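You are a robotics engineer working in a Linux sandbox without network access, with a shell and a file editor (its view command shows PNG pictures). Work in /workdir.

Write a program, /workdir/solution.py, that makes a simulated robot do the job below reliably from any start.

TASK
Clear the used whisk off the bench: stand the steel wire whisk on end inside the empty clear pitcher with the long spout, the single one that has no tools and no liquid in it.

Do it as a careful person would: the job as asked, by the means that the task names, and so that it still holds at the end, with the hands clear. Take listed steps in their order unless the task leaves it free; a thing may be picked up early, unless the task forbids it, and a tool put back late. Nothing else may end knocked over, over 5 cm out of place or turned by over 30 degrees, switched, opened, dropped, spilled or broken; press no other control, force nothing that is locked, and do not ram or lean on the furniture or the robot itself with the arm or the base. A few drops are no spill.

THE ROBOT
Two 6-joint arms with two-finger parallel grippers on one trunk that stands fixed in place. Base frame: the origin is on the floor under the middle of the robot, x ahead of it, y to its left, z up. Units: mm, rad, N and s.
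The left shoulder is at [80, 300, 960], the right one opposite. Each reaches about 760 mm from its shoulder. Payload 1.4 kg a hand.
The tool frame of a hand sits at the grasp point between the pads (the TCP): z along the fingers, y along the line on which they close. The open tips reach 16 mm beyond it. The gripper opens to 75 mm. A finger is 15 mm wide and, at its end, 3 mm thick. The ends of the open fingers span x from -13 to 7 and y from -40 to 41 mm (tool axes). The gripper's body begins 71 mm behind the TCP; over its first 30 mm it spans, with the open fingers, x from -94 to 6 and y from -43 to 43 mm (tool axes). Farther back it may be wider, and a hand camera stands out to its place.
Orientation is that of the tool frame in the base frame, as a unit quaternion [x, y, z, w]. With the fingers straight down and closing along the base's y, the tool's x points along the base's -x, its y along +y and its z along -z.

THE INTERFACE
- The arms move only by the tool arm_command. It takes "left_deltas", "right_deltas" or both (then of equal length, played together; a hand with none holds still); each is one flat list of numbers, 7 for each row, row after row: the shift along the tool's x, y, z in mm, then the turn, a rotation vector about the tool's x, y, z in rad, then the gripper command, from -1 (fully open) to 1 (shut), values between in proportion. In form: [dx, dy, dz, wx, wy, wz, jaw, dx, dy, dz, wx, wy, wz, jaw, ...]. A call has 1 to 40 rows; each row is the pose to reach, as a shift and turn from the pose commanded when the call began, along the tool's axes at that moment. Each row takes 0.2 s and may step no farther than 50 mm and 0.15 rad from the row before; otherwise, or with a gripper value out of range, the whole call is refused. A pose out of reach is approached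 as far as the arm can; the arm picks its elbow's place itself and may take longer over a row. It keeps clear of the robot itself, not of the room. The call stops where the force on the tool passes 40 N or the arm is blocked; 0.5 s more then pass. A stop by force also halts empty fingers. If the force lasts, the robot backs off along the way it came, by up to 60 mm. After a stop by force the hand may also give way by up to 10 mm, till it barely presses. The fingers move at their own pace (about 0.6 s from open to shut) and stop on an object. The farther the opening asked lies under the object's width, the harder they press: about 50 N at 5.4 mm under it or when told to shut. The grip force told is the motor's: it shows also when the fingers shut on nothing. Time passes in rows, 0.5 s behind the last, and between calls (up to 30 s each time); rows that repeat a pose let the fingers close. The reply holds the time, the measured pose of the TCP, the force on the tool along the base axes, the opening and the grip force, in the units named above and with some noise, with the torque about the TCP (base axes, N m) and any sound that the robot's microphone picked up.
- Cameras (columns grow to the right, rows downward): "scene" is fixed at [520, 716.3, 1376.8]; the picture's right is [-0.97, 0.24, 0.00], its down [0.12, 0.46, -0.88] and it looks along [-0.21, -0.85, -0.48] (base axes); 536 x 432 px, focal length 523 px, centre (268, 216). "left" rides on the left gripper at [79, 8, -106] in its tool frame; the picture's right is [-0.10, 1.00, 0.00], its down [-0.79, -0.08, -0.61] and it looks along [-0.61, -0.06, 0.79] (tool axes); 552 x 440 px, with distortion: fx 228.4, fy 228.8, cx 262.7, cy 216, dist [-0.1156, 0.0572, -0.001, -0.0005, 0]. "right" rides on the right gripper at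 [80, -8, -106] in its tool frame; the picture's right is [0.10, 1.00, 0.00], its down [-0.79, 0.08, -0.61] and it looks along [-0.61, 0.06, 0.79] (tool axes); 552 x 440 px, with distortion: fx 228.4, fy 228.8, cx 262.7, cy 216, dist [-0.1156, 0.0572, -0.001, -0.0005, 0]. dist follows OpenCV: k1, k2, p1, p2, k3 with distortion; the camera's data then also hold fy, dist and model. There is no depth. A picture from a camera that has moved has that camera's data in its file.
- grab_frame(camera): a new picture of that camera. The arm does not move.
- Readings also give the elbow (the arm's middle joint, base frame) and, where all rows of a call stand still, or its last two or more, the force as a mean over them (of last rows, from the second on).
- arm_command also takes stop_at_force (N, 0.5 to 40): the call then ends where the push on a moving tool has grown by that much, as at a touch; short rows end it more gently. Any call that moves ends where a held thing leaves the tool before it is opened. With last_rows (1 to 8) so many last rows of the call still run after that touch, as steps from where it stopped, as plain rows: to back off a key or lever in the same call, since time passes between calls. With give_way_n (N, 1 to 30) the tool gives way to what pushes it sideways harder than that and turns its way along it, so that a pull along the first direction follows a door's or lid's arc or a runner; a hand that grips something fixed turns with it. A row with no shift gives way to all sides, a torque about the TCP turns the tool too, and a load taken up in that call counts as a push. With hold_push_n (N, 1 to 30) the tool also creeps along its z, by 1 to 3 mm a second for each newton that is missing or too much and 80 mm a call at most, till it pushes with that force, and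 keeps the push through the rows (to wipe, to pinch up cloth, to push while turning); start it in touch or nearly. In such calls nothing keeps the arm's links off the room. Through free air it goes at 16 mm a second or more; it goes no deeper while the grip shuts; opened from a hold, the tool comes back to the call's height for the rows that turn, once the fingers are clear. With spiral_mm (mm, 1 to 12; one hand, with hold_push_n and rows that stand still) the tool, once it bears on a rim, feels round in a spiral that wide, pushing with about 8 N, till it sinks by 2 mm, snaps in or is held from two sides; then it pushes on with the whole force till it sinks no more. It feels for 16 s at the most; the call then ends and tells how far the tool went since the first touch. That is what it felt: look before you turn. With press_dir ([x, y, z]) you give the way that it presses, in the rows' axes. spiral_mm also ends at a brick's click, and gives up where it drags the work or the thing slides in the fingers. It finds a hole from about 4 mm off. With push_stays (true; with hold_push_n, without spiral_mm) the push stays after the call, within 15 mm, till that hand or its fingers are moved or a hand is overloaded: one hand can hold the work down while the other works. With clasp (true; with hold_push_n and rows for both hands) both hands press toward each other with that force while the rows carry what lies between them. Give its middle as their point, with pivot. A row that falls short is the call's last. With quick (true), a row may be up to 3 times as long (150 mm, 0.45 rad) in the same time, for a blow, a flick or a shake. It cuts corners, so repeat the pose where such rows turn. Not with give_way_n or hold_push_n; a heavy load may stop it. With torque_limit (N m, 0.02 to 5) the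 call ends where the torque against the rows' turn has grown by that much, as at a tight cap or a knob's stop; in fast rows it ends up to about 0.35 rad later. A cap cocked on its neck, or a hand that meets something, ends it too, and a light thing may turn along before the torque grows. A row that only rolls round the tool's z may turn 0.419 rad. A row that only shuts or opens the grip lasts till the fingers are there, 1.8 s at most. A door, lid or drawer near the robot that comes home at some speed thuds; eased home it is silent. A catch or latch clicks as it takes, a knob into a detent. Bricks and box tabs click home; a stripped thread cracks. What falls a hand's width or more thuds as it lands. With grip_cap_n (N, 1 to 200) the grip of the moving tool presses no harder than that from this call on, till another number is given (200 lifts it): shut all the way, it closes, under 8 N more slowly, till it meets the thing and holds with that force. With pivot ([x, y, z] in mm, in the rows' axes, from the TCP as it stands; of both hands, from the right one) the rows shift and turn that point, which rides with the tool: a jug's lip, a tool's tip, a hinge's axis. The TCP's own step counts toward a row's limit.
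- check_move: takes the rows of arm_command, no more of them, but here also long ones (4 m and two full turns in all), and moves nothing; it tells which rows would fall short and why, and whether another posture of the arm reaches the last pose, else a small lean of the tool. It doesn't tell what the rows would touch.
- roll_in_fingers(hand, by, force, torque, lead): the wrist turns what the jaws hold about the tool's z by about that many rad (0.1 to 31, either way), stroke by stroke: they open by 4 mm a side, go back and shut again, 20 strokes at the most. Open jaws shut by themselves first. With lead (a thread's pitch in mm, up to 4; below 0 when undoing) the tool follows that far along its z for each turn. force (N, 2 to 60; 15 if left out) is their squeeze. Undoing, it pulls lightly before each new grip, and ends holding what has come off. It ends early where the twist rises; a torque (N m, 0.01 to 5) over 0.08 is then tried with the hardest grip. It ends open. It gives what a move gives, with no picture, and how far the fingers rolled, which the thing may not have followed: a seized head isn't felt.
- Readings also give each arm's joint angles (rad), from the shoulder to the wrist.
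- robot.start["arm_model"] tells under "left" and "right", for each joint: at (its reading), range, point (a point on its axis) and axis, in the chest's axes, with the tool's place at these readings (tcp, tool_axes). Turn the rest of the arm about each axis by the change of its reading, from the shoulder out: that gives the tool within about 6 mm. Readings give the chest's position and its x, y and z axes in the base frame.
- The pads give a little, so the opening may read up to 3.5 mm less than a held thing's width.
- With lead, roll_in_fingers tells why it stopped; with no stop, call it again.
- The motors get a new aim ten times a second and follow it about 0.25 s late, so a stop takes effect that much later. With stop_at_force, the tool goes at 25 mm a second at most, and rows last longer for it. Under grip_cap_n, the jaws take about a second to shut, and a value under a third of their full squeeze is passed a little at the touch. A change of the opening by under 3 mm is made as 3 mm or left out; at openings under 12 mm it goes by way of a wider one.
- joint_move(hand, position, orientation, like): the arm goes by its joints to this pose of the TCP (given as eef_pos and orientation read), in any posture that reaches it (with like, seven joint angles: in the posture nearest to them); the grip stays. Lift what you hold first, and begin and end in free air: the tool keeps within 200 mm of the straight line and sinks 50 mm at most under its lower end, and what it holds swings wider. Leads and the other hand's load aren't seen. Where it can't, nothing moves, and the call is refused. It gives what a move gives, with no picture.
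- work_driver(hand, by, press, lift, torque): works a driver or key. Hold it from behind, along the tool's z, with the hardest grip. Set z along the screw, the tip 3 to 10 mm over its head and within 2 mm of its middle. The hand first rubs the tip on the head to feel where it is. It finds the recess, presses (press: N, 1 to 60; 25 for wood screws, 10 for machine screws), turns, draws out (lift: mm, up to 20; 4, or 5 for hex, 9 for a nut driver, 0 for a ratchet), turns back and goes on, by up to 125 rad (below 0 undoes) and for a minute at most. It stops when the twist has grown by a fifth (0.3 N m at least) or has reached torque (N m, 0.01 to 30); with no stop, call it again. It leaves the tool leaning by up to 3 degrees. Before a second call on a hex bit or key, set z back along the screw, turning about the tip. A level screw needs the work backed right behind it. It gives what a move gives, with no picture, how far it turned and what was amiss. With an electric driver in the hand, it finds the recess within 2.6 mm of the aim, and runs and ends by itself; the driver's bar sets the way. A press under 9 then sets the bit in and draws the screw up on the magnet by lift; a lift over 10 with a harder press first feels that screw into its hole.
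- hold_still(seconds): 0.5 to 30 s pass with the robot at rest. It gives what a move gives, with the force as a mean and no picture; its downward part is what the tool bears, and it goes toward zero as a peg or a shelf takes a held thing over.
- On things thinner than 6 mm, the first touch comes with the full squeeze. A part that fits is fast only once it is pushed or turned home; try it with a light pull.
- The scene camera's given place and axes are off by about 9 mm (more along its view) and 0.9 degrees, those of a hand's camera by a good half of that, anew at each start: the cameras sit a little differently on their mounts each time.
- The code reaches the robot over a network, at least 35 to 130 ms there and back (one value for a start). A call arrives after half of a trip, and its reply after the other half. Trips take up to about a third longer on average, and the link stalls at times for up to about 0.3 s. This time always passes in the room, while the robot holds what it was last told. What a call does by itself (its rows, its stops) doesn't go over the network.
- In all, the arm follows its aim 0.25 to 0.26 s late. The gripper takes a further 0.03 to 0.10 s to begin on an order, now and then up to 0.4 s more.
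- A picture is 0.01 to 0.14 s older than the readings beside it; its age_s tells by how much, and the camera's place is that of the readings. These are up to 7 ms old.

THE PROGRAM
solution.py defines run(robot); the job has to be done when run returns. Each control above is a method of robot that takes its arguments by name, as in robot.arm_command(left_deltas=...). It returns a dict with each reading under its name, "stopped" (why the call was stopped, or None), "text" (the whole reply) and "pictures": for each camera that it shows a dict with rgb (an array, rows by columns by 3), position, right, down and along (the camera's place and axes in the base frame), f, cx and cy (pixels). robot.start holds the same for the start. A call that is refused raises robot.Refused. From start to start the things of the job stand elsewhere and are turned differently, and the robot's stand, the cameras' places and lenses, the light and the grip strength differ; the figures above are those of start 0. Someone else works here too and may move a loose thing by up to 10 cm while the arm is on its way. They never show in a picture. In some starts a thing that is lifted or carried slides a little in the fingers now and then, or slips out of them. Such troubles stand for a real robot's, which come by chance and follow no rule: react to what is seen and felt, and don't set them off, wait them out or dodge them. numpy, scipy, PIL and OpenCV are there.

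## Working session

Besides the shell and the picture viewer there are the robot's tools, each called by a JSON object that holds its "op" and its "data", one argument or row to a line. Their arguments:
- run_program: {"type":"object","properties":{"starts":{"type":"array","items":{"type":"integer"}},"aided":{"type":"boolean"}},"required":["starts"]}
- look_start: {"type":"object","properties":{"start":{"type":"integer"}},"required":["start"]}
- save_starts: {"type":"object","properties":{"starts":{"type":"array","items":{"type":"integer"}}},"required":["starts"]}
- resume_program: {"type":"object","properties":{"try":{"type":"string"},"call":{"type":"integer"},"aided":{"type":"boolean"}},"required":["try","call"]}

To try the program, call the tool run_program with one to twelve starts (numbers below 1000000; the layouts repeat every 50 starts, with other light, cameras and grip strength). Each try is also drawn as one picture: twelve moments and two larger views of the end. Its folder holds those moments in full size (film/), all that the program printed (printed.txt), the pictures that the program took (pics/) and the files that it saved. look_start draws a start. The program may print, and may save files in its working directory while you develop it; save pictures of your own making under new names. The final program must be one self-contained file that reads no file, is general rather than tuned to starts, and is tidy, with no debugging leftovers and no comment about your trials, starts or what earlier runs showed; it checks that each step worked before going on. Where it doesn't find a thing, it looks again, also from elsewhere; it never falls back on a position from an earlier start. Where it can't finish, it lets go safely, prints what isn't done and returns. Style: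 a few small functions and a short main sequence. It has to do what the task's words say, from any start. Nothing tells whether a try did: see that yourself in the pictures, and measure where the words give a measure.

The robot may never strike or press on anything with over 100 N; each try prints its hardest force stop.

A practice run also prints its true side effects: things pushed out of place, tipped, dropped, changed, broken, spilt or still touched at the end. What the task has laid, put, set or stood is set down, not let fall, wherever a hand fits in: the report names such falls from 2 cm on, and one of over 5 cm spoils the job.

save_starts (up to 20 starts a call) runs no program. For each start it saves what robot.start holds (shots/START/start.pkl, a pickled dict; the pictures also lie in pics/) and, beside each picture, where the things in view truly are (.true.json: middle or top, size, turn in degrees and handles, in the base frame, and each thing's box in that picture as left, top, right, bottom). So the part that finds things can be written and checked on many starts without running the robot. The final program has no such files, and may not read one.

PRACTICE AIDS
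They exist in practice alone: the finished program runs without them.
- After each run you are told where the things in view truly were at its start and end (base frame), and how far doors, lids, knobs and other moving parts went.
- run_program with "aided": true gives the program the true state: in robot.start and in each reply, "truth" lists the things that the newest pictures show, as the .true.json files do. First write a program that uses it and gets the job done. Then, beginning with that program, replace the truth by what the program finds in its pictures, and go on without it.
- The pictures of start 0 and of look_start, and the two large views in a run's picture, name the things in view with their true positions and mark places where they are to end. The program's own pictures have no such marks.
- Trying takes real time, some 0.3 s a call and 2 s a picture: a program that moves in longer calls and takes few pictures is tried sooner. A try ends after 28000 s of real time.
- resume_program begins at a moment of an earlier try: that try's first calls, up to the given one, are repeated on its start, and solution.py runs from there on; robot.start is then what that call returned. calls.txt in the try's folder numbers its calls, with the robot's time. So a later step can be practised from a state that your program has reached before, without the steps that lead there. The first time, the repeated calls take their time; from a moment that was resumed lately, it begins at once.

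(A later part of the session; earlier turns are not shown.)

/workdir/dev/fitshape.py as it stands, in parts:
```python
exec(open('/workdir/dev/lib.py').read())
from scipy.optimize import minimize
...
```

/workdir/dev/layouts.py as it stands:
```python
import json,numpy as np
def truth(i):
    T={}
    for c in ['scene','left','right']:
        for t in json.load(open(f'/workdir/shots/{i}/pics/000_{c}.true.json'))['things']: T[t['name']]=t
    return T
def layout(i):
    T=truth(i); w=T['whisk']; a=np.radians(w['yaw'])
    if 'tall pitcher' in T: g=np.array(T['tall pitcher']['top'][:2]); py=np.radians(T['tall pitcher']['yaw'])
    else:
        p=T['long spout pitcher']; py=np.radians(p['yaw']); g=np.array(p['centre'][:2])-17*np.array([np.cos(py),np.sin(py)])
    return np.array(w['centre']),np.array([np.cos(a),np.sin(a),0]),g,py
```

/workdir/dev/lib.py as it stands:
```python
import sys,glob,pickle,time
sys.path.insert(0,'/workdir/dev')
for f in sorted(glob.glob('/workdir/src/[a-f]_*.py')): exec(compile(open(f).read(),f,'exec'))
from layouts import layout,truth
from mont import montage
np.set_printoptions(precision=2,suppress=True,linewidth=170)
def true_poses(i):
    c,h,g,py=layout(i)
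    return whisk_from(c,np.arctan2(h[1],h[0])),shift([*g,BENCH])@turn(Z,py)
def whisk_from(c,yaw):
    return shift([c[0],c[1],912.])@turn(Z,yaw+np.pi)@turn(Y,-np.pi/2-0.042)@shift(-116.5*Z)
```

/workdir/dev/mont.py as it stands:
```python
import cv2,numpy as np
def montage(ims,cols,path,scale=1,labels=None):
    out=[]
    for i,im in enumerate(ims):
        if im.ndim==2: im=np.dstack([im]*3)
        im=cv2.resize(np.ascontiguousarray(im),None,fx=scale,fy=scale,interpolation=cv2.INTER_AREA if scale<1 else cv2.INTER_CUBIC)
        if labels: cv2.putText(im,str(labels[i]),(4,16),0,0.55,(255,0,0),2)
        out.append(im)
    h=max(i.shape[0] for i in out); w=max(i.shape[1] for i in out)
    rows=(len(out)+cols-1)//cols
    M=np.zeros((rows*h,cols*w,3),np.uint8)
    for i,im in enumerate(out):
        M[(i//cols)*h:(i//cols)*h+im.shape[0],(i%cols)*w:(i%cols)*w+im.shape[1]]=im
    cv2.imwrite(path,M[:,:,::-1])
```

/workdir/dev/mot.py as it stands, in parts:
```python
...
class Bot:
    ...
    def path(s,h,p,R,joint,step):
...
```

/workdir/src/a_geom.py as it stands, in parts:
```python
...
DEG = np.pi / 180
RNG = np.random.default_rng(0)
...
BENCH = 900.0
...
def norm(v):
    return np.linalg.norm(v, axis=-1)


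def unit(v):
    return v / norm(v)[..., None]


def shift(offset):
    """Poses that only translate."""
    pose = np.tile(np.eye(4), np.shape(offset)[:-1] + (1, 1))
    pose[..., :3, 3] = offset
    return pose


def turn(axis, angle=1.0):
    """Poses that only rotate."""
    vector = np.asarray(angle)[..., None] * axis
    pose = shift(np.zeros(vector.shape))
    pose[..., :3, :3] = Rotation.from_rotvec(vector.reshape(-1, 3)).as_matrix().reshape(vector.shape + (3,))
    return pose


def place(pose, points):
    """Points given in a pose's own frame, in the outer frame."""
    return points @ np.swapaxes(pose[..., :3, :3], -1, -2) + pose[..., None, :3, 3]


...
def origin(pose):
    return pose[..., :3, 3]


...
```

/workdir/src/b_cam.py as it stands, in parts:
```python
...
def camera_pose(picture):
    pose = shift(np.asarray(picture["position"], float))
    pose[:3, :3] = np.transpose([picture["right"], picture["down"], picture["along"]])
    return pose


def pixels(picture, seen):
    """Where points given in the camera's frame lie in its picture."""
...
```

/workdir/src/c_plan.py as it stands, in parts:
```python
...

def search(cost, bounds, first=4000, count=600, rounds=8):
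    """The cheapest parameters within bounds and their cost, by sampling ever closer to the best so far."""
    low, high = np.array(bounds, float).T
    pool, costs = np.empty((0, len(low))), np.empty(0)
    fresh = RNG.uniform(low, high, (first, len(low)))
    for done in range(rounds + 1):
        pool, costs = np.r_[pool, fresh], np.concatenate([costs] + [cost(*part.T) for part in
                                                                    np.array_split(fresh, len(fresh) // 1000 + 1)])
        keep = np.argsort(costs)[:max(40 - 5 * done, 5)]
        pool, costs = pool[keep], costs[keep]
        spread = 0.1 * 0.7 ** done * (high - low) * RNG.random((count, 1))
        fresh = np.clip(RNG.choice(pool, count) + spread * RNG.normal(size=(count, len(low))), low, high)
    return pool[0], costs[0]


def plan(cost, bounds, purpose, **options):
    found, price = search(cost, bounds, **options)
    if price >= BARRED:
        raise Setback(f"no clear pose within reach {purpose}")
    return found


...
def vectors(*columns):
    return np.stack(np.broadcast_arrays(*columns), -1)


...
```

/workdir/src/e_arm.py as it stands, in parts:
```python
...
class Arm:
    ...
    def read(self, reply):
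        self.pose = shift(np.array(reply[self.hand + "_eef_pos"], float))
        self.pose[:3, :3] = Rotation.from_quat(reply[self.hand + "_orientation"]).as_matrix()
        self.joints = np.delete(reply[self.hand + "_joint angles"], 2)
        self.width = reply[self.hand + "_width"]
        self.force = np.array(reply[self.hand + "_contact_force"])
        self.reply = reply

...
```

{"op": "run_program", "data": {
  "starts": [7,8,9,10,11,12,13,14,15,16,17,24],
  "aided": true
}}

```text
start 7: the program ran to its end; ended at 65 s after 57 calls; force stops 0; side effects: none; picture: runs/008_start7/film.png
truly, at the start (base frame, mm): whisk middle [455.0, 177.0, 912.0], turned 166.0 degrees; tall pitcher top [560.0, 0.0, 904.0], turned 0.0 degrees; long spout pitcher middle [577.0, 0.0, 974.0], turned 0.0 degrees; colour cup middle [650.0, -510.0, 939.0], turned -90.0 degrees; black spatula middle [709.0, 147.0, 905.0], turned 11.0 degrees
truly, at the end (base frame, mm): whisk middle [519.0, -5.0, 1012.0], turned -177.0 degrees; tall pitcher top [560.0, 0.0, 904.0], turned 0.0 degrees; long spout pitcher middle [577.0, 0.0, 974.0], turned 0.0 degrees; jar lid middle [764.0, -85.0, 983.0], turned -90.0 degrees; jar lid middle [775.0, -149.0, 1009.0], turned -90.0 degrees; sugar jar middle [764.0, -85.0, 943.0], turned -90.0 degrees; jar lid middle [776.0, -148.0, 973.0], turned 80.0 degrees; black spatula middle [709.0, 147.0, 905.0], turned 11.0 degrees; umber oxide jar middle [776.0, -148.0, 938.0], turned 80.0 degrees; jar lid middle [777.0, -217.0, 973.0], turned -125.0 degrees; batter scoop middle [828.0, 51.0, 914.0], turned -1.0 degrees; bottle cap middle [861.0, -55.0, 1057.0], turned 0.0 degrees; jar lid middle [831.0, -163.0, 993.0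], turned -88.0 degrees; green oxide jar middle [777.0, -217.0, 938.0], turned -125.0 degrees; jar lid middle [830.0, -107.0, 951.0], turned -162.0 degrees
PICK left 2 0
touch True -0.0 inhand [-1.1  0.2  1. ]
PASS give [-4.4  2.1 -1.3] pull [ 1. -4.  2.] 14.0
INSERT [ 0.4 -6.5 -2.7] [-2.8 -6.8 -0.5] True [-2.  5.  3.]

start 8: the program ran to its end; ended at 85 s after 76 calls; force stops 0; side effects: none; picture: runs/008_start8/film.png
truly, at the start (base frame, mm): whisk middle [558.0, 346.0, 912.0], turned -2.0 degrees; tall pitcher top [568.0, -59.0, 904.0], turned -99.0 degrees; colour cup middle [650.0, -460.0, 939.0], turned -90.0 degrees; black spatula middle [709.0, 197.0, 905.0], turned 11.0 degrees
truly, at the end (base frame, mm): whisk middle [564.0, -14.0, 1014.0], turned 105.0 degrees; tall pitcher top [568.0, -59.0, 904.0], turned -99.0 degrees; long spout pitcher middle [565.0, -76.0, 974.0], turned -99.0 degrees; jar lid middle [764.0, -35.0, 983.0], turned -90.0 degrees; jar lid middle [775.0, -99.0, 1009.0], turned -90.0 degrees; gold mica jar middle [775.0, -99.0, 995.0], turned -90.0 degrees; jar lid middle [776.0, -98.0, 973.0], turned 80.0 degrees; sugar jar middle [764.0, -35.0, 943.0], turned -90.0 degrees; jar lid middle [777.0, -167.0, 973.0], turned -125.0 degrees; umber oxide jar middle [776.0, -98.0, 938.0], turned 80.0 degrees; jar lid middle [831.0, -113.0, 993.0], turned -88.0 degrees; bottle cap middle [861.0, -5.0, 1057.0], turned 0.0 degrees; green oxide jar middle [777.0, -167.0, 938.0], turned -125.0 degrees; jar lid middle [830.0, -57.0, 951.0], turned -162.0 degrees; bottle cap middle [791.0, -269.0, 1093.0], turned -60.0 degrees; batter scoop middle [828.0, 101.0, 914.0], turned -1.0 degrees
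truly, parts that move: blender button slides from 0 (shut) to 2 (open) mm: -0 at the start, -0 to -0 on the way, -0 at the end; thermometer button slides from 0 (shut) to 2 (open) mm: -0 at the start, -0 to -0 on the way, -0 at the end
PICK left -28 1
SETBACK the left arm stopped: stopped in row 4 (left hand): the held thing left the tool; the commanded pose is now the measured one
PICK left -25 1
touch True 4.0 inhand [-4.2  2.  -2.6]
PASS give [-7.4  2.3 -9.8] pull [-0.  1.  0.] 13.3
INSERT [-3.9  2.6 -8.5] [-4.4 -0.7 -6. ] True [ 5. 13.  9.]

start 9: the program ran to its end; ended at 65 s after 56 calls; force stops 0; side effects: none; picture: runs/008_start9/film.png
truly, at the start (base frame, mm): whisk middle [462.0, 160.0, 912.0], turned -81.0 degrees; tall pitcher top [560.0, -50.0, 904.0], turned 0.0 degrees; long spout pitcher middle [577.0, -50.0, 974.0], turned 0.0 degrees
truly, at the end (base frame, mm): whisk middle [514.0, -58.0, 1015.0], turned 180.0 degrees; tall pitcher top [560.0, -50.0, 904.0], turned 0.0 degrees; long spout pitcher middle [577.0, -50.0, 974.0], turned 0.0 degrees; jar lid middle [764.0, -135.0, 983.0], turned -90.0 degrees; jar lid middle [775.0, -199.0, 1009.0], turned -90.0 degrees; sugar jar middle [764.0, -135.0, 943.0], turned -90.0 degrees; gold mica jar middle [775.0, -199.0, 995.0], turned -90.0 degrees; jar lid middle [776.0, -198.0, 973.0], turned 80.0 degrees; black spatula middle [709.0, 97.0, 905.0], turned 11.0 degrees; umber oxide jar middle [776.0, -198.0, 938.0], turned 80.0 degrees; jar lid middle [777.0, -267.0, 973.0], turned -125.0 degrees; batter scoop middle [828.0, 1.0, 914.0], turned -1.0 degrees; bottle cap middle [861.0, -105.0, 1057.0], turned 0.0 degrees; green oxide jar middle [777.0, -267.0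, 938.0], turned -125.0 degrees; jar lid middle [830.0, -157.0, 951.0], turned -162.0 degrees; jar lid middle [831.0, -213.0, 993.0], turned -88.0 degrees
truly, parts that move: scoop release wire turns from 0 (shut) to 2 (open) degrees: -0 at the start, -0 to -0 on the way, -0 at the end
PICK left -14 4
touch True -1.0 inhand [1.6 6.9 1. ]
PASS give [4.8 6.2 2.1] pull [-0.  5.  1.] 13.8
INSERT [-0.9  2.4  4.9] [-5.   0.9  6. ] True [-4.  4. -0.]

start 10: the program ran to its end; ended at 67 s after 57 calls; force stops 0; side effects: none; picture: runs/008_start10/film.png
truly, at the start (base frame, mm): whisk middle [431.0, 197.0, 912.0], turned 126.0 degrees; tall pitcher top [560.0, -50.0, 904.0], turned 0.0 degrees; long spout pitcher middle [577.0, -50.0, 974.0], turned 0.0 degrees
truly, at the end (base frame, mm): whisk middle [513.0, -59.0, 1014.0], turned -177.0 degrees; tall pitcher top [560.0, -50.0, 904.0], turned 0.0 degrees; long spout pitcher middle [577.0, -50.0, 974.0], turned 0.0 degrees; jar lid middle [764.0, -135.0, 983.0], turned -90.0 degrees; jar lid middle [775.0, -199.0, 1009.0], turned -90.0 degrees; gold mica jar middle [775.0, -199.0, 995.0], turned -90.0 degrees; sugar jar middle [764.0, -135.0, 943.0], turned -90.0 degrees; jar lid middle [776.0, -198.0, 973.0], turned 80.0 degrees; black spatula middle [709.0, 97.0, 905.0], turned 11.0 degrees; umber oxide jar middle [776.0, -198.0, 938.0], turned 80.0 degrees; jar lid middle [777.0, -267.0, 973.0], turned -125.0 degrees; batter scoop middle [828.0, 1.0, 914.0], turned -1.0 degrees; bottle cap middle [861.0, -105.0, 1057.0], turned 0.0 degrees; green oxide jar middle [777.0, -267.0, 938.0], turned -125.0 degrees; jar lid middle [831.0, -213.0, 993.0], turned -88.0 degrees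; jar lid middle [830.0, -157.0, 951.0], turned -162.0 degrees
truly, parts that move: blender button slides from 0 (shut) to 2 (open) mm: -0 at the start, -0 to -0 on the way, -0 at the end; scoop release wire turns from 0 (shut) to 2 (open) degrees: -0 at the start, -0 to -0 on the way, -0 at the end
PICK left 1 0
touch True -1.0 inhand [-0.5 -0.1 -0.2]
PASS give [-0.5  1.1 -2.6] pull [1. 7. 1.] 14.2
INSERT [ 0.   4.7 -3.9] [-0.9  3.7 -2.6] True [1. 5. 9.]

start 11: the program ran to its end; ended at 64 s after 59 calls; force stops 0; side effects: none; picture: runs/008_start11/film.png
truly, at the start (base frame, mm): whisk middle [405.0, 204.0, 912.0], turned -82.0 degrees; tall pitcher top [558.0, -18.0, 904.0], turned 68.0 degrees; long spout pitcher middle [564.0, -2.0, 974.0], turned 68.0 degrees; colour cup middle [650.0, -460.0, 939.0], turned -90.0 degrees; black spatula middle [709.0, 197.0, 905.0], turned 11.0 degrees
truly, at the end (base frame, mm): whisk middle [525.0, -57.0, 1014.0], turned -150.0 degrees; tall pitcher top [557.0, -21.0, 904.0], turned 70.0 degrees; long spout pitcher middle [563.0, -5.0, 974.0], turned 70.0 degrees; jar lid middle [775.0, -99.0, 1009.0], turned -90.0 degrees; jar lid middle [764.0, -35.0, 983.0], turned -90.0 degrees; gold mica jar middle [775.0, -99.0, 995.0], turned -90.0 degrees; jar lid middle [776.0, -98.0, 973.0], turned 80.0 degrees; jar lid middle [777.0, -167.0, 973.0], turned -125.0 degrees; sugar jar middle [764.0, -35.0, 943.0], turned -90.0 degrees; umber oxide jar middle [776.0, -98.0, 938.0], turned 80.0 degrees; bottle cap middle [791.0, -269.0, 1093.0], turned -60.0 degrees; green oxide jar middle [777.0, -167.0, 938.0], turned -125.0 degrees; jar lid middle [831.0, -113.0, 993.0], turned -88.0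 degrees; water bottle middle [791.0, -269.0, 998.0], turned -60.0 degrees; jar lid middle [830.0, -57.0, 951.0], turned -162.0 degrees; jar lid middle [825.0, -201.0, 963.0], turned -162.0 degrees
PICK left -10 0
touch True 0.0 inhand [ 0.5 -0.5  2. ]
PASS give [7.7 2.  4.9] pull [ 7. 12.  2.] 13.8
INSERT [-3.5 -1.1  0.9] [-6.8 -1.4  1.1] True [ 1. -5.  6.]

start 12: the program ran to its end; ended at 67 s after 62 calls; force stops 0; side effects: none; picture: runs/008_start12/film.png
truly, at the start (base frame, mm): whisk middle [549.0, 51.0, 912.0], turned -16.0 degrees; tall pitcher top [460.0, -152.0, 904.0], turned -142.0 degrees; batter jug middle [465.0, 620.0, 980.0], turned -70.0 degrees; long spout pitcher middle [447.0, -163.0, 974.0], turned -142.0 degrees; infrared thermometer middle [710.0, 390.0, 916.0], turned -78.0 degrees
truly, at the end (base frame, mm): whisk middle [461.0, -110.0, 1012.0], turned 75.0 degrees; tall pitcher top [460.0, -152.0, 904.0], turned -142.0 degrees; long spout pitcher middle [447.0, -162.0, 974.0], turned -142.0 degrees; black spatula middle [709.0, -103.0, 905.0], turned 11.0 degrees; batter scoop middle [828.0, -199.0, 914.0], turned -1.0 degrees; jar lid middle [764.0, -335.0, 983.0], turned -90.0 degrees
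truly, parts that move: scoop release wire turns from 0 (shut) to 2 (open) degrees: -0 at the start, -0 to -0 on the way, -0 at the end; blender button slides from 0 (shut) to 2 (open) mm: -0 at the start, -0 to -0 on the way, -0 at the end; thermometer button slides from 0 (shut) to 2 (open) mm: -0 at the start, -0 to -0 on the way, -0 at the end
PICK left -36 -1
touch True -2.0 inhand [ 0.9  1.4 -1.2]
PASS give [2.6 3.7 0.5] pull [ 0. 10.  2.] 11.5
INSERT [-4.6 20.1  3.3] [-5.1 18.9  6.8] True [10. 11. -6.]

start 13: the program ran to its end; ended at 68 s after 59 calls; force stops 0; side effects: none; picture: runs/008_start13/film.png
truly, at the start (base frame, mm): whisk middle [493.0, 397.0, 912.0], turned 45.0 degrees; tall pitcher top [437.0, -51.0, 904.0], turned 160.0 degrees; colour cup middle [650.0, -510.0, 939.0], turned -90.0 degrees; batter jug middle [465.0, 870.0, 980.0], turned -70.0 degrees
truly, at the end (base frame, mm): whisk middle [479.0, -64.0, 1013.0], turned -21.0 degrees; tall pitcher top [437.0, -51.0, 904.0], turned 160.0 degrees; long spout pitcher middle [421.0, -45.0, 974.0], turned 160.0 degrees; jar lid middle [764.0, -85.0, 983.0], turned -90.0 degrees; jar lid middle [775.0, -149.0, 1009.0], turned -90.0 degrees; gold mica jar middle [775.0, -149.0, 995.0], turned -90.0 degrees; jar lid middle [776.0, -148.0, 973.0], turned 80.0 degrees; sugar jar middle [764.0, -85.0, 943.0], turned -90.0 degrees; jar lid middle [777.0, -217.0, 973.0], turned -125.0 degrees; umber oxide jar middle [776.0, -148.0, 938.0], turned 80.0 degrees; bottle cap middle [791.0, -319.0, 1093.0], turned -60.0 degrees; green oxide jar middle [777.0, -217.0, 938.0], turned -125.0 degrees; jar lid middle [831.0, -163.0, 993.0], turned -88.0 degrees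; bottle cap middle [861.0, -55.0, 1057.0], turned 0.0 degrees; jar lid middle [830.0, -107.0, 951.0], turned -162.0 degrees; water bottle middle [791.0, -319.0, 998.0], turned -60.0 degrees
PICK left -18 -2
touch True 1.0 inhand [-0.2  1.4  0.5]
PASS give [-0.1  2.9 -5.9] pull [-2. -2. -1.] 14.1
INSERT [ 2.9  5.3 -5.9] [ 3.9  6.9 -5.6] True [11. -1.  8.]

start 14: the program ran to its end; ended at 67 s after 56 calls; force stops 0; side effects: none; picture: runs/008_start14/film.png
truly, at the start (base frame, mm): whisk middle [466.0, 156.0, 912.0], turned 37.0 degrees; tall pitcher top [542.0, -209.0, 904.0], turned -13.0 degrees; long spout pitcher middle [559.0, -213.0, 974.0], turned -13.0 degrees
truly, at the end (base frame, mm): whisk middle [495.0, -204.0, 1014.0], turned 173.0 degrees; tall pitcher top [542.0, -209.0, 904.0], turned -13.0 degrees; long spout pitcher middle [559.0, -213.0, 974.0], turned -13.0 degrees; jar lid middle [764.0, -185.0, 983.0], turned -90.0 degrees; jar lid middle [775.0, -249.0, 1009.0], turned -90.0 degrees; gold mica jar middle [775.0, -249.0, 995.0], turned -90.0 degrees; jar lid middle [776.0, -248.0, 973.0], turned 80.0 degrees; sugar jar middle [764.0, -185.0, 943.0], turned -90.0 degrees; jar lid middle [777.0, -317.0, 973.0], turned -125.0 degrees; umber oxide jar middle [776.0, -248.0, 938.0], turned 80.0 degrees; bottle cap middle [791.0, -419.0, 1093.0], turned -60.0 degrees; green oxide jar middle [777.0, -317.0, 938.0], turned -125.0 degrees; black spatula middle [709.0, 47.0, 905.0], turned 11.0 degrees; jar lid middle [831.0, -263.0, 993.0], turned -88.0 degrees
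truly, parts that move: scoop release wire turns from 0 (shut) to 2 (open) degrees: -0 at the start, -0 to -0 on the way, -0 at the end
PICK left -16 -3
touch True 2.0 inhand [-2.5 -7.5  1.3]
PASS give [-10.2  -3.2 -12.8] pull [-0. -9. -1.] 13.5
INSERT [-0.5  6.4 -9.2] [-3.4  5.9 -7.8] True [ 0.  5. 14.]

start 15: the program ran to its end; ended at 67 s after 59 calls; force stops 0; side effects: none; picture: runs/008_start15/film.png
truly, at the start (base frame, mm): whisk middle [508.0, 225.0, 912.0], turned -74.0 degrees; tall pitcher top [456.0, -34.0, 904.0], turned -57.0 degrees; long spout pitcher middle [465.0, -48.0, 974.0], turned -57.0 degrees; colour cup middle [650.0, -560.0, 939.0], turned -90.0 degrees
truly, at the end (base frame, mm): whisk middle [450.0, 14.0, 1015.0], turned 120.0 degrees; tall pitcher top [456.0, -34.0, 904.0], turned -57.0 degrees; long spout pitcher middle [465.0, -48.0, 974.0], turned -57.0 degrees; black spatula middle [709.0, 97.0, 905.0], turned 11.0 degrees; jar lid middle [764.0, -135.0, 983.0], turned -90.0 degrees; sugar jar middle [764.0, -135.0, 943.0], turned -90.0 degrees
truly, parts that move: blender button slides from 0 (shut) to 2 (open) mm: -0 at the start, -0 to -0 on the way, -0 at the end
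PICK left -16 0
touch True 1.0 inhand [0.7 2.  1.4]
PASS give [-0.3  2.2  3.5] pull [ 1. -1.  0.] 13.8
INSERT [ 2.  -2.   7.3] [-1.5 -1.4  8. ] True [ 5. 12. -3.]

start 16: the program ran to its end; ended at 68 s after 59 calls; force stops 0; side effects: none; picture: runs/008_start16/film.png
truly, at the start (base frame, mm): whisk middle [572.0, 93.0, 912.0], turned -109.0 degrees; tall pitcher top [618.0, -205.0, 904.0], turned 140.0 degrees; long spout pitcher middle [605.0, -194.0, 974.0], turned 140.0 degrees
truly, at the end (base frame, mm): whisk middle [641.0, -248.0, 1015.0], turned -87.0 degrees; tall pitcher top [618.0, -205.0, 904.0], turned 140.0 degrees; long spout pitcher middle [605.0, -194.0, 974.0], turned 140.0 degrees; jar lid middle [925.0, -249.0, 1009.0], turned -90.0 degrees; jar lid middle [914.0, -185.0, 983.0], turned -90.0 degrees; jar lid middle [926.0, -248.0, 973.0], turned 80.0 degrees; jar lid middle [927.0, -317.0, 973.0], turned -125.0 degrees; bottle cap middle [941.0, -419.0, 1093.0], turned -60.0 degrees; sugar jar middle [914.0, -185.0, 943.0], turned -90.0 degrees; umber oxide jar middle [926.0, -248.0, 938.0], turned 80.0 degrees; green oxide jar middle [927.0, -317.0, 938.0], turned -125.0 degrees; water bottle middle [941.0, -419.0, 998.0], turned -60.0 degrees; jar lid middle [981.0, -263.0, 993.0], turned -88.0 degrees; jar lid middle [975.0, -351.0, 963.0], turned -162.0 degrees; bronze mica jar middle [981.0, -263.0, 948.0], turned -88.0 degrees; bottle cap middle [1011.0, -155.0, 1057.0], turned 0.0 degrees
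truly, parts that move: blender button slides from 0 (shut) to 2 (open) mm: -0 at the start, -0 to -0 on the way, -0 at the end
PICK left -5 -19
touch True 12.0 inhand [-15.1   6.1   1.4]
PASS give [-16.9   3.5   6.8] pull [ -0. -14.   2.] 13.8
INSERT [ 1.4 -4.6 15.7] [ 3.2 -4.1 12.1] True [12. -6. -8.]

start 17: the program ran to its end; ended at 71 s after 61 calls; force stops 0; side effects: none; picture: runs/008_start17/film.png
truly, at the start (base frame, mm): whisk middle [562.0, 212.0, 912.0], turned 132.0 degrees; tall pitcher top [635.0, -269.0, 904.0], turned 14.0 degrees; long spout pitcher middle [652.0, -265.0, 974.0], turned 14.0 degrees; batter jug middle [615.0, 670.0, 980.0], turned -70.0 degrees
truly, at the end (base frame, mm): whisk middle [592.0, -280.0, 1013.0], turned -178.0 degrees; tall pitcher top [634.0, -269.0, 904.0], turned 14.0 degrees; long spout pitcher middle [651.0, -265.0, 974.0], turned 14.0 degrees; jar lid middle [914.0, -285.0, 983.0], turned -90.0 degrees; jar lid middle [925.0, -349.0, 1009.0], turned -90.0 degrees; gold mica jar middle [925.0, -349.0, 995.0], turned -90.0 degrees; sugar jar middle [914.0, -285.0, 943.0], turned -90.0 degrees; jar lid middle [926.0, -348.0, 973.0], turned 80.0 degrees
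truly, parts that move: blender button slides from 0 (shut) to 2 (open) mm: -0 at the start, -0 to -0 on the way, -0 at the end; thermometer button slides from 0 (shut) to 2 (open) mm: -0 at the start, -0 to -0 on the way, -0 at the end
PICK left 14 2
touch True 1.0 inhand [-1.7 -0.3 -0.8]
PASS give [-4.1  5.  -3.3] pull [ 1. -8.  1.] 13.4
INSERT [ 4.9  2.5 -6.9] [ 6.   2.7 -7.5] True [-6. -2. 10.]

start 24: the program ran to its end; ended at 76 s after 58 calls; force stops 0; side effects: none; picture: runs/008_start24/film.png
truly, at the start (base frame, mm): whisk middle [674.0, 203.0, 912.0], turned 76.0 degrees; tall pitcher top [635.0, -209.0, 904.0], turned 141.0 degrees; long spout pitcher middle [622.0, -198.0, 974.0], turned 141.0 degrees
truly, at the end (base frame, mm): whisk middle [672.0, -239.0, 1015.0], turned -33.0 degrees; tall pitcher top [635.0, -209.0, 904.0], turned 141.0 degrees; long spout pitcher middle [621.0, -198.0, 974.0], turned 141.0 degrees; jar lid middle [964.0, -235.0, 983.0], turned -90.0 degrees; jar lid middle [975.0, -299.0, 1009.0], turned -90.0 degrees; gold mica jar middle [975.0, -299.0, 995.0], turned -90.0 degrees; jar lid middle [976.0, -298.0, 973.0], turned 80.0 degrees; sugar jar middle [964.0, -235.0, 943.0], turned -90.0 degrees; jar lid middle [977.0, -367.0, 973.0], turned -125.0 degrees; umber oxide jar middle [976.0, -298.0, 938.0], turned 80.0 degrees; bottle cap middle [991.0, -469.0, 1093.0], turned -60.0 degrees; green oxide jar middle [977.0, -367.0, 938.0], turned -125.0 degrees
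PICK left -6 31
touch True 9.0 inhand [-13.    0.3  -0.3]
PASS give [-9.7  7.8 -5.9] pull [ 1. -6.  1.] 14.5
INSERT [ 1.3 -0.3 -0.5] [-0.  -0.9 -3. ] True [11. -5.  8.]
```

```bash
cd /workdir; grep -n -B9 -A3 "left the tool" runs/008_start8/trace.txt | cut -c1-200 | head -16; sed -n 8,20p runs/008_start16/trace.txt | cut -c1-170; cat > dev/show2.py <<'E'
import sys,glob,pickle
sys.path.insert(0,'/workdir/dev')
from mont import montage
ims=[];lab=[]
for d in sorted(glob.glob('/workdir/runs/'+sys.argv[1])):
    for e in pickle.load(open(d+'/log.pkl','rb')):
        if e['tag'] in sys.argv[2].split(','):
            ims.append(e['pic']['rgb'][:330,170:360]);lab.append(d.split('start')[-1]+' '+e['tag'])
montage(ims,8,'/workdir/view/a.png',1,lab)
E
python dev/show2.py '008_start*' lifted,taken
```

```text
8-look left pregrasp
9-7.8 l [595. 346. 939.] err [-1.  2.  8.] F [1. 1. 3.] w 60.0  ([558.0, 346.0, 912.0], -2.0, [887.0, 937.0]) False [568.0, -59.0]
10-8.5 l [596. 345. 927.] err [-1.  2.  4.] F [-7.  0. -1.] w 60.0  ([558.0, 346.0, 912.0], -2.0, [887.0, 937.0]) False [568.0, -59.0]
11-9.3 l [597. 345. 930.] err [-1.  3.  3.] F [-9. -1. -2.] w 60.0  ([558.0, 346.0, 912.0], -2.0, [887.0, 937.0]) False [568.0, -59.0]
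12-10.1 l [597. 345. 923.] err [-1.  2.  2.] F [4. 0. 2.] w 60.0  ([558.0, 346.0, 912.0], -2.0, [887.0, 937.0]) False [568.0, -59.0]
13-10.8 l [597. 345. 922.] err [-1.  2.  7.] F [7. 1. 6.] w 60.0  ([558.0, 346.0, 912.0], -2.0, [887.0, 937.0]) False [568.0, -59.0]
14-11.6 l [597. 345. 922.] err [-1.  2. 13.] F [5. 2. 7.] w 60.0  ([558.0, 346.0, 912.0], -2.0, [887.0, 937.0]) False [568.0, -59.0]
15-13.9 l [598. 344. 922.] err [ 0.  2. 13.] F [3. 1. 6.] w 13.5  ([558.0, 346.0, 912.0], -1.0, [887.0, 937.0]) False [568.0, -59.0]
16-15.1 l [598. 344. 922.] err [ 0.  2. 13.] F [3. 2. 5.] w 13.5  ([558.0, 346.0, 912.0], -1.0, [887.0, 937.0]) False [568.0, -59.0]
17:17.2 l [577. 344. 978.] err [-0. -1. -4.] F [2. 1. 0.] w 0.0 stopped in row 4 (left hand): the held thing left the tool; the commanded pose is now the measured one ([543.0, 345.0, 912.0], -3.0, [88
18:SETBACK the left arm stopped: stopped in row 4 (left hand): the held thing left the tool; the commanded pose is now the measured one
19-18.8 l [577. 344. 978.] err [0. 0. 0.] F [1. 1. 0.] w 75.0  ([543.0, 345.0, 912.0], -3.0, [887.0, 937.0]) False [568.0, -59.0]
20-19.9 r [ 287. -251. 1136.] err [-3. -1. -4.] F [-0.  0.  0.] w 75.0  ([543.0, 345.0, 912.0], -3.0, [887.0, 937.0]) False [568.0, -59.0]
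21-look scene setback
PICK left -5 -19
10.4 l [544.  64. 986.] err [ 1.  2. -0.] F [-3.  2. -2.] w 59.9  ([572.0, 93.0, 912.0], -109.0, [887.0, 937.0]) False [618.0, -205.0]
look left pregrasp
11.5 l [557.  56. 947.] err [1. 1. 7.] F [-0.  1.  2.] w 59.9  ([572.0, 93.0, 912.0], -109.0, [887.0, 937.0]) False [618.0, -205.0]
12.3 l [556.  56. 938.] err [1. 2. 6.] F [11. -2.  7.] w 59.9  ([572.0, 93.0, 912.0], -109.0, [887.0, 937.0]) False [618.0, -205.0]
13.1 l [556.  55. 938.] err [ 1.  1. 12.] F [ 7. -1.  7.] w 59.9  ([572.0, 93.0, 912.0], -109.0, [887.0, 937.0]) False [618.0, -205.0]
14.8 l [557.  54. 933.] err [ 2.  0. 14.] F [ 6. -1.  5.] w 13.2  ([568.0, 94.0, 912.0], -112.0, [887.0, 937.0]) False [618.0, -205.0]
16.1 l [557.  54. 933.] err [ 2.  0. 14.] F [ 6. -1.  6.] w 13.2  ([568.0, 94.0, 912.0], -112.0, [887.0, 937.0]) False [618.0, -205.0]
17.2 l [540.  62. 990.] err [-3.  0.  4.] F [-12.   4.  -6.] w 13.2  ([550.0, 101.0, 968.0], -112.0, [943.0, 993.0]) [-15.1   6.1   1.4] [618.0, -205.0]
look left lifted
touch True 12.0 inhand [-15.1   6.1   1.4]
19.3 l [ 567.  197. 1007.] err [ 1. -2. -6.] F [9. 1. 2.] w 13.2  ([575.0, 228.0, 987.0], -92.0, [946.0, 1027.0]) [-5.9 -3.7  6.5] [618.0, -205.0]
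20.1 l [ 567.  199. 1011.] err [ 2. -1. -8.] F [9. 0. 2.] w 13.2  ([569.0, 228.0, 980.0], -92.0, [939.0, 1021.0]) [-16.9   3.5   6.8] [618.0, -205.0]
```

View /workdir/view/a.png

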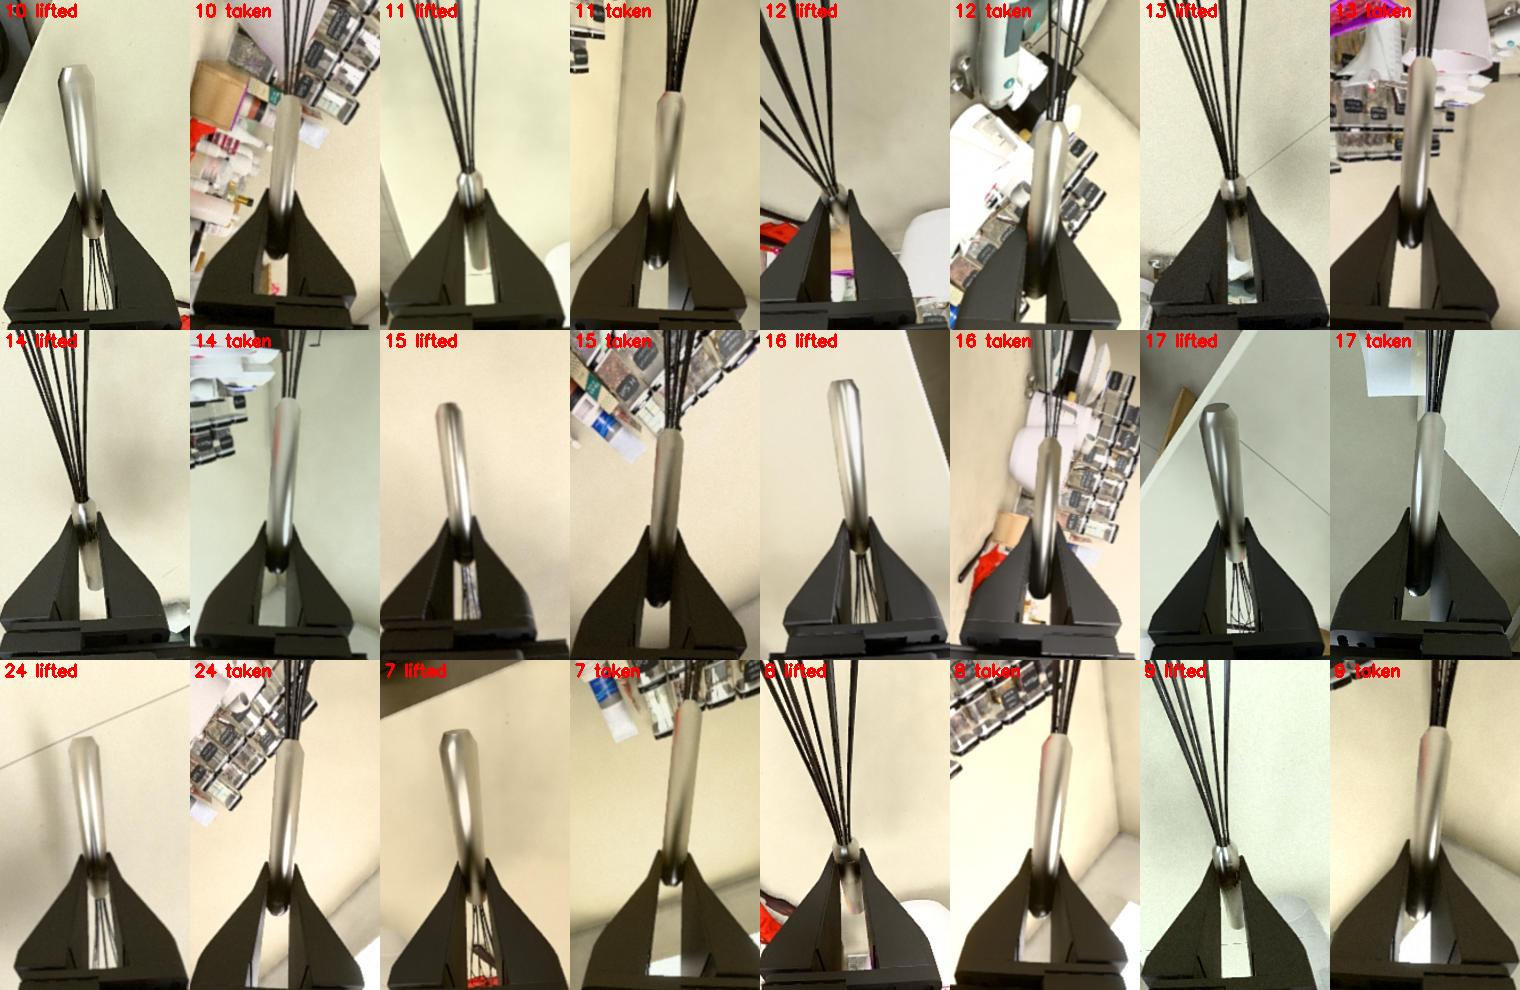

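```bash
cd /workdir; python - <<'E'
s=open('src/c_plan.py').read()
a=s.index('def search(');b=s.index('def plan(')
s=s[:a]+'''def search(cost, bounds, first=4000, count=600, rounds=8, step=None):
    """The cheapest parameters within bounds and their cost: ever fewer samples go on, in ever smaller steps."""
    def rate(samples):
        parts = np.array_split(samples.reshape(-1, len(low)), samples[..., 0].size // 1000 + 1)
        return np.concatenate([cost(*part.T) for part in parts]).reshape(samples.shape[:-1])

    low, high = np.array(bounds, float).T
    step = 0.03 * (high - low) if step is None else np.array(step)
    pool = RNG.uniform(low, high, (first, len(low)))
    costs = rate(pool)
    for done in np.linspace(0, 1, rounds):
        keep = np.argsort(costs)[:int(np.ceil((count / 15) ** (1 - done)))]
        moves = 0.15 ** done * step * RNG.standard_cauchy((len(keep), count // len(keep), len(low)))
        tries = np.clip(pool[keep, None] + moves, low, high)
        tries, costs = np.concatenate([pool[keep, None], tries], 1), np.c_[costs[keep], rate(tries)]
        pool, costs = tries[np.arange(len(keep)), costs.argmin(1)], costs.min(1)
    return pool[0], costs[0]


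'''+s[b:]
open('src/c_plan.py','w').write(s)
E
cat > src/d_see.py <<'E'


# ---------------------------------------------------------------- seeing
def line(corners, count):
    """Points at even distances along a chain of straight pieces."""
    corners = np.array(corners, float)
    way = np.r_[0, np.cumsum(norm(np.diff(corners, axis=0)))]
    return np.stack([np.interp(np.linspace(0, way[-1], count), way, column) for column in corners.T], -1)


def blur(image, sigma):
    return cv2.GaussianBlur(image, (0, 0), sigma)


HALF_RIM = np.array([[-58, 0, 134], [-55, 20, 134], [-45, 38, 134], [-29, 51, 134], [-10, 59, 134], [15, 59, 134],
                     [36, 51, 134], [51, 40, 134], [64, 31, 136], [80, 24.5, 138], [103, 18, 143], [123, 11, 147],
                     [131, 6, 148], [134, 0, 148]])
RIM = line(np.r_[HALF_RIM, HALF_RIM[-2::-1] * [1, -1, 1]], 48)
FOOT = place(turn(Z, np.linspace(0, 2 * np.pi, 20)), np.array([[40, 0, 3]]))[:, 0]
WALL = line([[40, 0, 3], [60, 0, 134]], 11)
HOOK = line([[-60, 8, 133], [-87, 8, 132], [-97, 8, 123], [-100, 8, 62]], 9)


def edge_field(rgb):
    """For each pixel the doubled direction of the edge there, about as long for faint edges as for strong ones."""
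    colours = rgb.astype(np.float32)
    image = blur(np.dstack([colours.mean(2), 1.5 * (colours[..., 2] - colours[..., :2].mean(2))]), 0.8)
    down, right = np.gradient(image, axis=(0, 1))
    energy = (right ** 2 + down ** 2).sum(2)
    around = blur(energy, 3)
    scale = (around + blur(energy, 1)) / 2 + 2 * max(np.percentile(around, 25), 0.1)
    return np.dstack([(down ** 2 - right ** 2).sum(2), -2 * (right * down).sum(2)]) / scale[..., None]


def sample(image, spots):
    return cv2.remap(image, spots.reshape(-1, *spots.shape[-2:]).astype(np.float32), None, cv2.INTER_LINEAR)


def follows(field, lines):
    """How well lines in a picture follow its edges, from -1 to 1."""
    steps = np.concatenate([np.diff(spots, axis=-2) for spots in lines], -2)
    found = sample(field, np.concatenate([spots[..., 1:, :] for spots in lines], -2) - steps / 2)
    (across, down), lengths = np.moveaxis(steps, -1, 0), norm(steps) + 1e-6
    return ((found[..., 0] * (across ** 2 - down ** 2) + found[..., 1] * 2 * across * down) / lengths).sum(-1) / lengths.sum(-1)


class View:
    """A picture, with a camera that may truly be turned a little about a pivot."""

    def __init__(self, picture, pivot=None):
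        self.picture, self.rgb, self.camera = picture, picture["rgb"], camera_pose(picture)
        self.eye = origin(self.camera)
        self.pivot, self.doubt = (self.eye, 0.8 * DEG) if pivot is None else (pivot, 3 * DEG)
        self.edges = edge_field(self.rgb)

    def spots(self, seen, points):
        return pixels(self.picture, place(seen, points))

    def on_bench(self, height, x, y, yaw, nod, roll):
        """A thing's pose on the bench and in the camera's frame, if the camera is off by nod and roll."""
        ray = unit(vectors(x, y, BENCH + height) - self.eye)
        error = turn(np.asarray(nod)[..., None] * unit(np.cross(Z, ray)) + np.asarray(roll)[..., None] * ray)
        camera = shift(self.pivot) @ error @ shift(-self.pivot) @ self.camera
        ray = (error[..., :3, :3] @ ray[..., None])[..., 0]
        reach = (BENCH + height - origin(camera)[..., 2:]) / np.minimum(ray[..., 2:], -0.1)
        pose = shift(origin(camera) + reach * ray - height * Z) @ turn(Z, yaw)
        return pose, np.linalg.inv(camera) @ pose

    def find(self, match, height, area, first):
        """The pose on the bench that matches best within an area, that pose in the camera's frame, and the match."""
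        def cost(softness, x, y, yaw, nod, roll):
            seen = self.on_bench(height, x, y, yaw, nod, roll)[1]
            return 0.012 * (nod ** 2 + roll ** 2) / self.doubt ** 2 - match(seen, fields[softness])

        fields = [blur(self.edges, sigma) for sigma in (2.0, 0.8)]
        step = np.array([2, 2, 0.3, self.doubt / 3, self.doubt / 3])
        errors = [(-2.2 * self.doubt, 2.2 * self.doubt)] * 2
        rough, _ = search(lambda *p: cost(0, *p), [*area, (-4, 4), *errors], first, first // 8 + 300, 10, step)
        margin = np.array([6, 6, 0.15, self.doubt, self.doubt])
        found, price = search(lambda *p: cost(1, *p), np.c_[rough - margin, rough + margin], 1000, 300, 8, margin / 8)
        return *self.on_bench(height, *found), -price

    def pitcher_match(self, seen, field):
        eye = origin(np.linalg.inv(seen))
        half = np.arccos(np.clip((40 + 0.15 * eye[..., 2]) / norm(eye[..., :2]), -1, 1))
        walls = [self.spots(seen @ turn(Z, np.arctan2(eye[..., 1], eye[..., 0]) + side * half), WALL) for side in (-1, 1)]
        return follows(field, walls + [self.spots(seen, points) for points in (RIM, FOOT, HOOK, HOOK * [1, -1, 1])])
E
cat >> dev/lib.py <<'E'
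def tr(truth,name): return next((t for t in truth or [] if t['name']==name),None)
def t_pitcher(truth):
    g=tr(truth,'tall pitcher')
    if g: return shift([*g['top'][:2],BENCH])@turn(Z,g['yaw']*DEG)
    g=tr(truth,'long spout pitcher')
    return g and shift([*g['centre'][:2],BENCH])@turn(Z,g['yaw']*DEG)@shift(-17*X)
def logs(pat,tags=None,cams=None):
    for d in sorted(glob.glob('/workdir/runs/'+pat)):
        try: L=pickle.load(open(d+'/log.pkl','rb'))
        except FileNotFoundError: continue
        for e in L:
            e['start']=int(d.split('start')[-1]);e['log']=L
            if (tags is None or e['tag'] in tags.split(',')) and (cams is None or e['cam'][0] in cams): yield e
def view_of(e): return View(e['pic'],None if e['cam']=='scene' else origin(e['pose'][e['cam']]))
def yaw_of(T): return np.degrees(np.arctan2(T[1,0],T[0,0]))
def paint(im,spots,col=(255,0,0)):
    if np.abs(spots).max()<2e4: cv2.polylines(im,[np.round(spots*8).astype(np.int32)],False,col,1,cv2.LINE_AA,3)
E
cat > dev/t_pitcher.py <<'E'
exec(open('/workdir/dev/lib.py').read())
out={}
for e in logs(sys.argv[1],sys.argv[2]):
    P=true_poses(e['start']%50)[1];t0=time.time();v=view_of(e)
    pose,seen,m=v.find(v.pitcher_match,70,[(380,780),(-420,200)],20000)
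    d=np.linalg.inv(P)@pose;er=(origin(pose)-origin(P))[:2]
    out.setdefault(e['start'],[]).append('%s %.2f %4d %4d %4d%s'%(e['cam'][0],m,*er,yaw_of(d),' X' if norm(er)>40 or abs(yaw_of(d))>15 else '  '))
for k,o in out.items(): print('%3d'%k,' | '.join(o))
print(time.time()-t0)
E
time python dev/t_pitcher.py '00[78]*' survey
```

```text
  2 s 0.85   -9   13    0   | l 0.70  377 -865  117 X | r 0.62    8   -2    0  
 24 s 1.15  -16   -4    0   | l 0.53   28  -12  158 X | r 0.57  -24  -10    0   | s 1.15  -16   -4    0   | l 0.51   29  -14  158 X | r 0.58  -20   -9    0  
  3 s 1.27    1  -12    1   | l 0.71  110 -610 -152 X | r 0.39  679  355    3 X
  4 s 1.28   -3   -2    0   | l 0.48   65 -377  173 X | r 0.64    2    1    0  
  5 s 1.04    4   -5    0   | l 0.80    6    5   -1   | r 0.59  106  611  144 X
  6 s 0.88   11  -16    0   | l 0.46  319  404   85 X | r 0.51   19  -11   -3  
 10 s 1.07  -12    3    0   | l 0.70  101 -628 -157 X | r 0.51  325  132   -7 X
 11 s 0.93   -5    1    0   | l 0.68  172 -501  130 X | r 0.57    7  -15   -4  
 12 s 0.76    0   -7    0   | l 0.83   -8  -14    4   | r 0.64    2    6    2  
 13 s 0.95    4    4    0   | l 0.70  429 -851    0 X | r 0.73   -5   -5    1  
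 14 s 0.92   -7   15    0   | l 0.47   28   -1  -57 X | r 0.70    7    8    1  
 15 s 0.99  -26    2    0   | l 0.63  274 -562 -107 X | r 0.72    0   -4    2  
 16 s 0.92    7  -20    0   | l 0.41  176  234  -63 X | r 0.69   12   15    0  
 17 s 0.84  -13    5    0   | l 0.83  -23  -27   -6   | r 0.58   -3   -9  173 X
  7 s 0.95    5    2    0   | l 0.61  120 -600 -168 X | r 0.57  295  151    8 X
  8 s 0.94   -8   -3    0   | l 0.57   61 -364  -83 X | r 0.50    1    0   -2   | s 0.93   -8   -4    0   | l 0.55   65 -369  -82 X | r 0.50    0   -1   -2  
  9 s 0.99  -18   11   -1   | l 0.70  103 -625 -155 X | r 0.51    9  -16    3  
0.31652116775512695
real	0m19.009s
user	0m19.011s
sys	0m0.164s
```

```bash
cd /workdir; cat >> dev/lib.py <<'E'
def paint_pitcher(im,v,seen,col=(255,0,0)):
    for p in (RIM,FOOT,HOOK): paint(im,v.spots(seen,p),col)
E
cat > dev/t_pitcher.py <<'E'
exec(open('/workdir/dev/lib.py').read())
out={};ims=[];lab=[];good=[];bad=[]
for e in logs(sys.argv[1],sys.argv[2]):
    P=true_poses(e['start']%50)[1];t0=time.time();v=view_of(e)
    pose,seen,m=v.find(v.pitcher_match,70,[(380,780),(-420,200)],20000)
    d=np.linalg.inv(P)@pose;er=(origin(pose)-origin(P))[:2];wrong=norm(er)>40 or abs(yaw_of(d))>15
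    out.setdefault(e['start'],[]).append('%s %.2f %4d %4d %4d%s'%(e['cam'][0],m,*er,yaw_of(d),' X' if wrong else '  '))
    (bad if wrong else good).append(round(m,2))
    if wrong:
        im=v.rgb.copy();paint_pitcher(im,v,seen);ims.append(im);lab.append('%d %.2f'%(e['start'],m))
if len(sys.argv)>3:
    for k,o in out.items(): print('%3d'%k,' | '.join(o))
print(time.time()-t0,'good',len(good),np.sort(good),'bad',len(bad),np.sort(bad))
if ims: montage(ims[:12],4,'view/a.png',0.7,lab)
E
time python dev/t_pitcher.py '008*' survey
```

```text
0.42053842544555664 good 25 [0.5  0.5  0.52 0.57 0.58 0.64 0.69 0.7  0.72 0.73 0.76 0.83 0.83 0.84 0.92 0.92 0.93 0.93 0.94 0.95 0.96 0.99 0.99 1.07 1.15] bad 14 [0.41 0.47 0.51 0.51 0.55 0.56 0.57 0.58 0.61 0.64 0.68 0.7  0.7  0.7 ]
real	0m14.189s
user	0m14.305s
sys	0m0.088s
```

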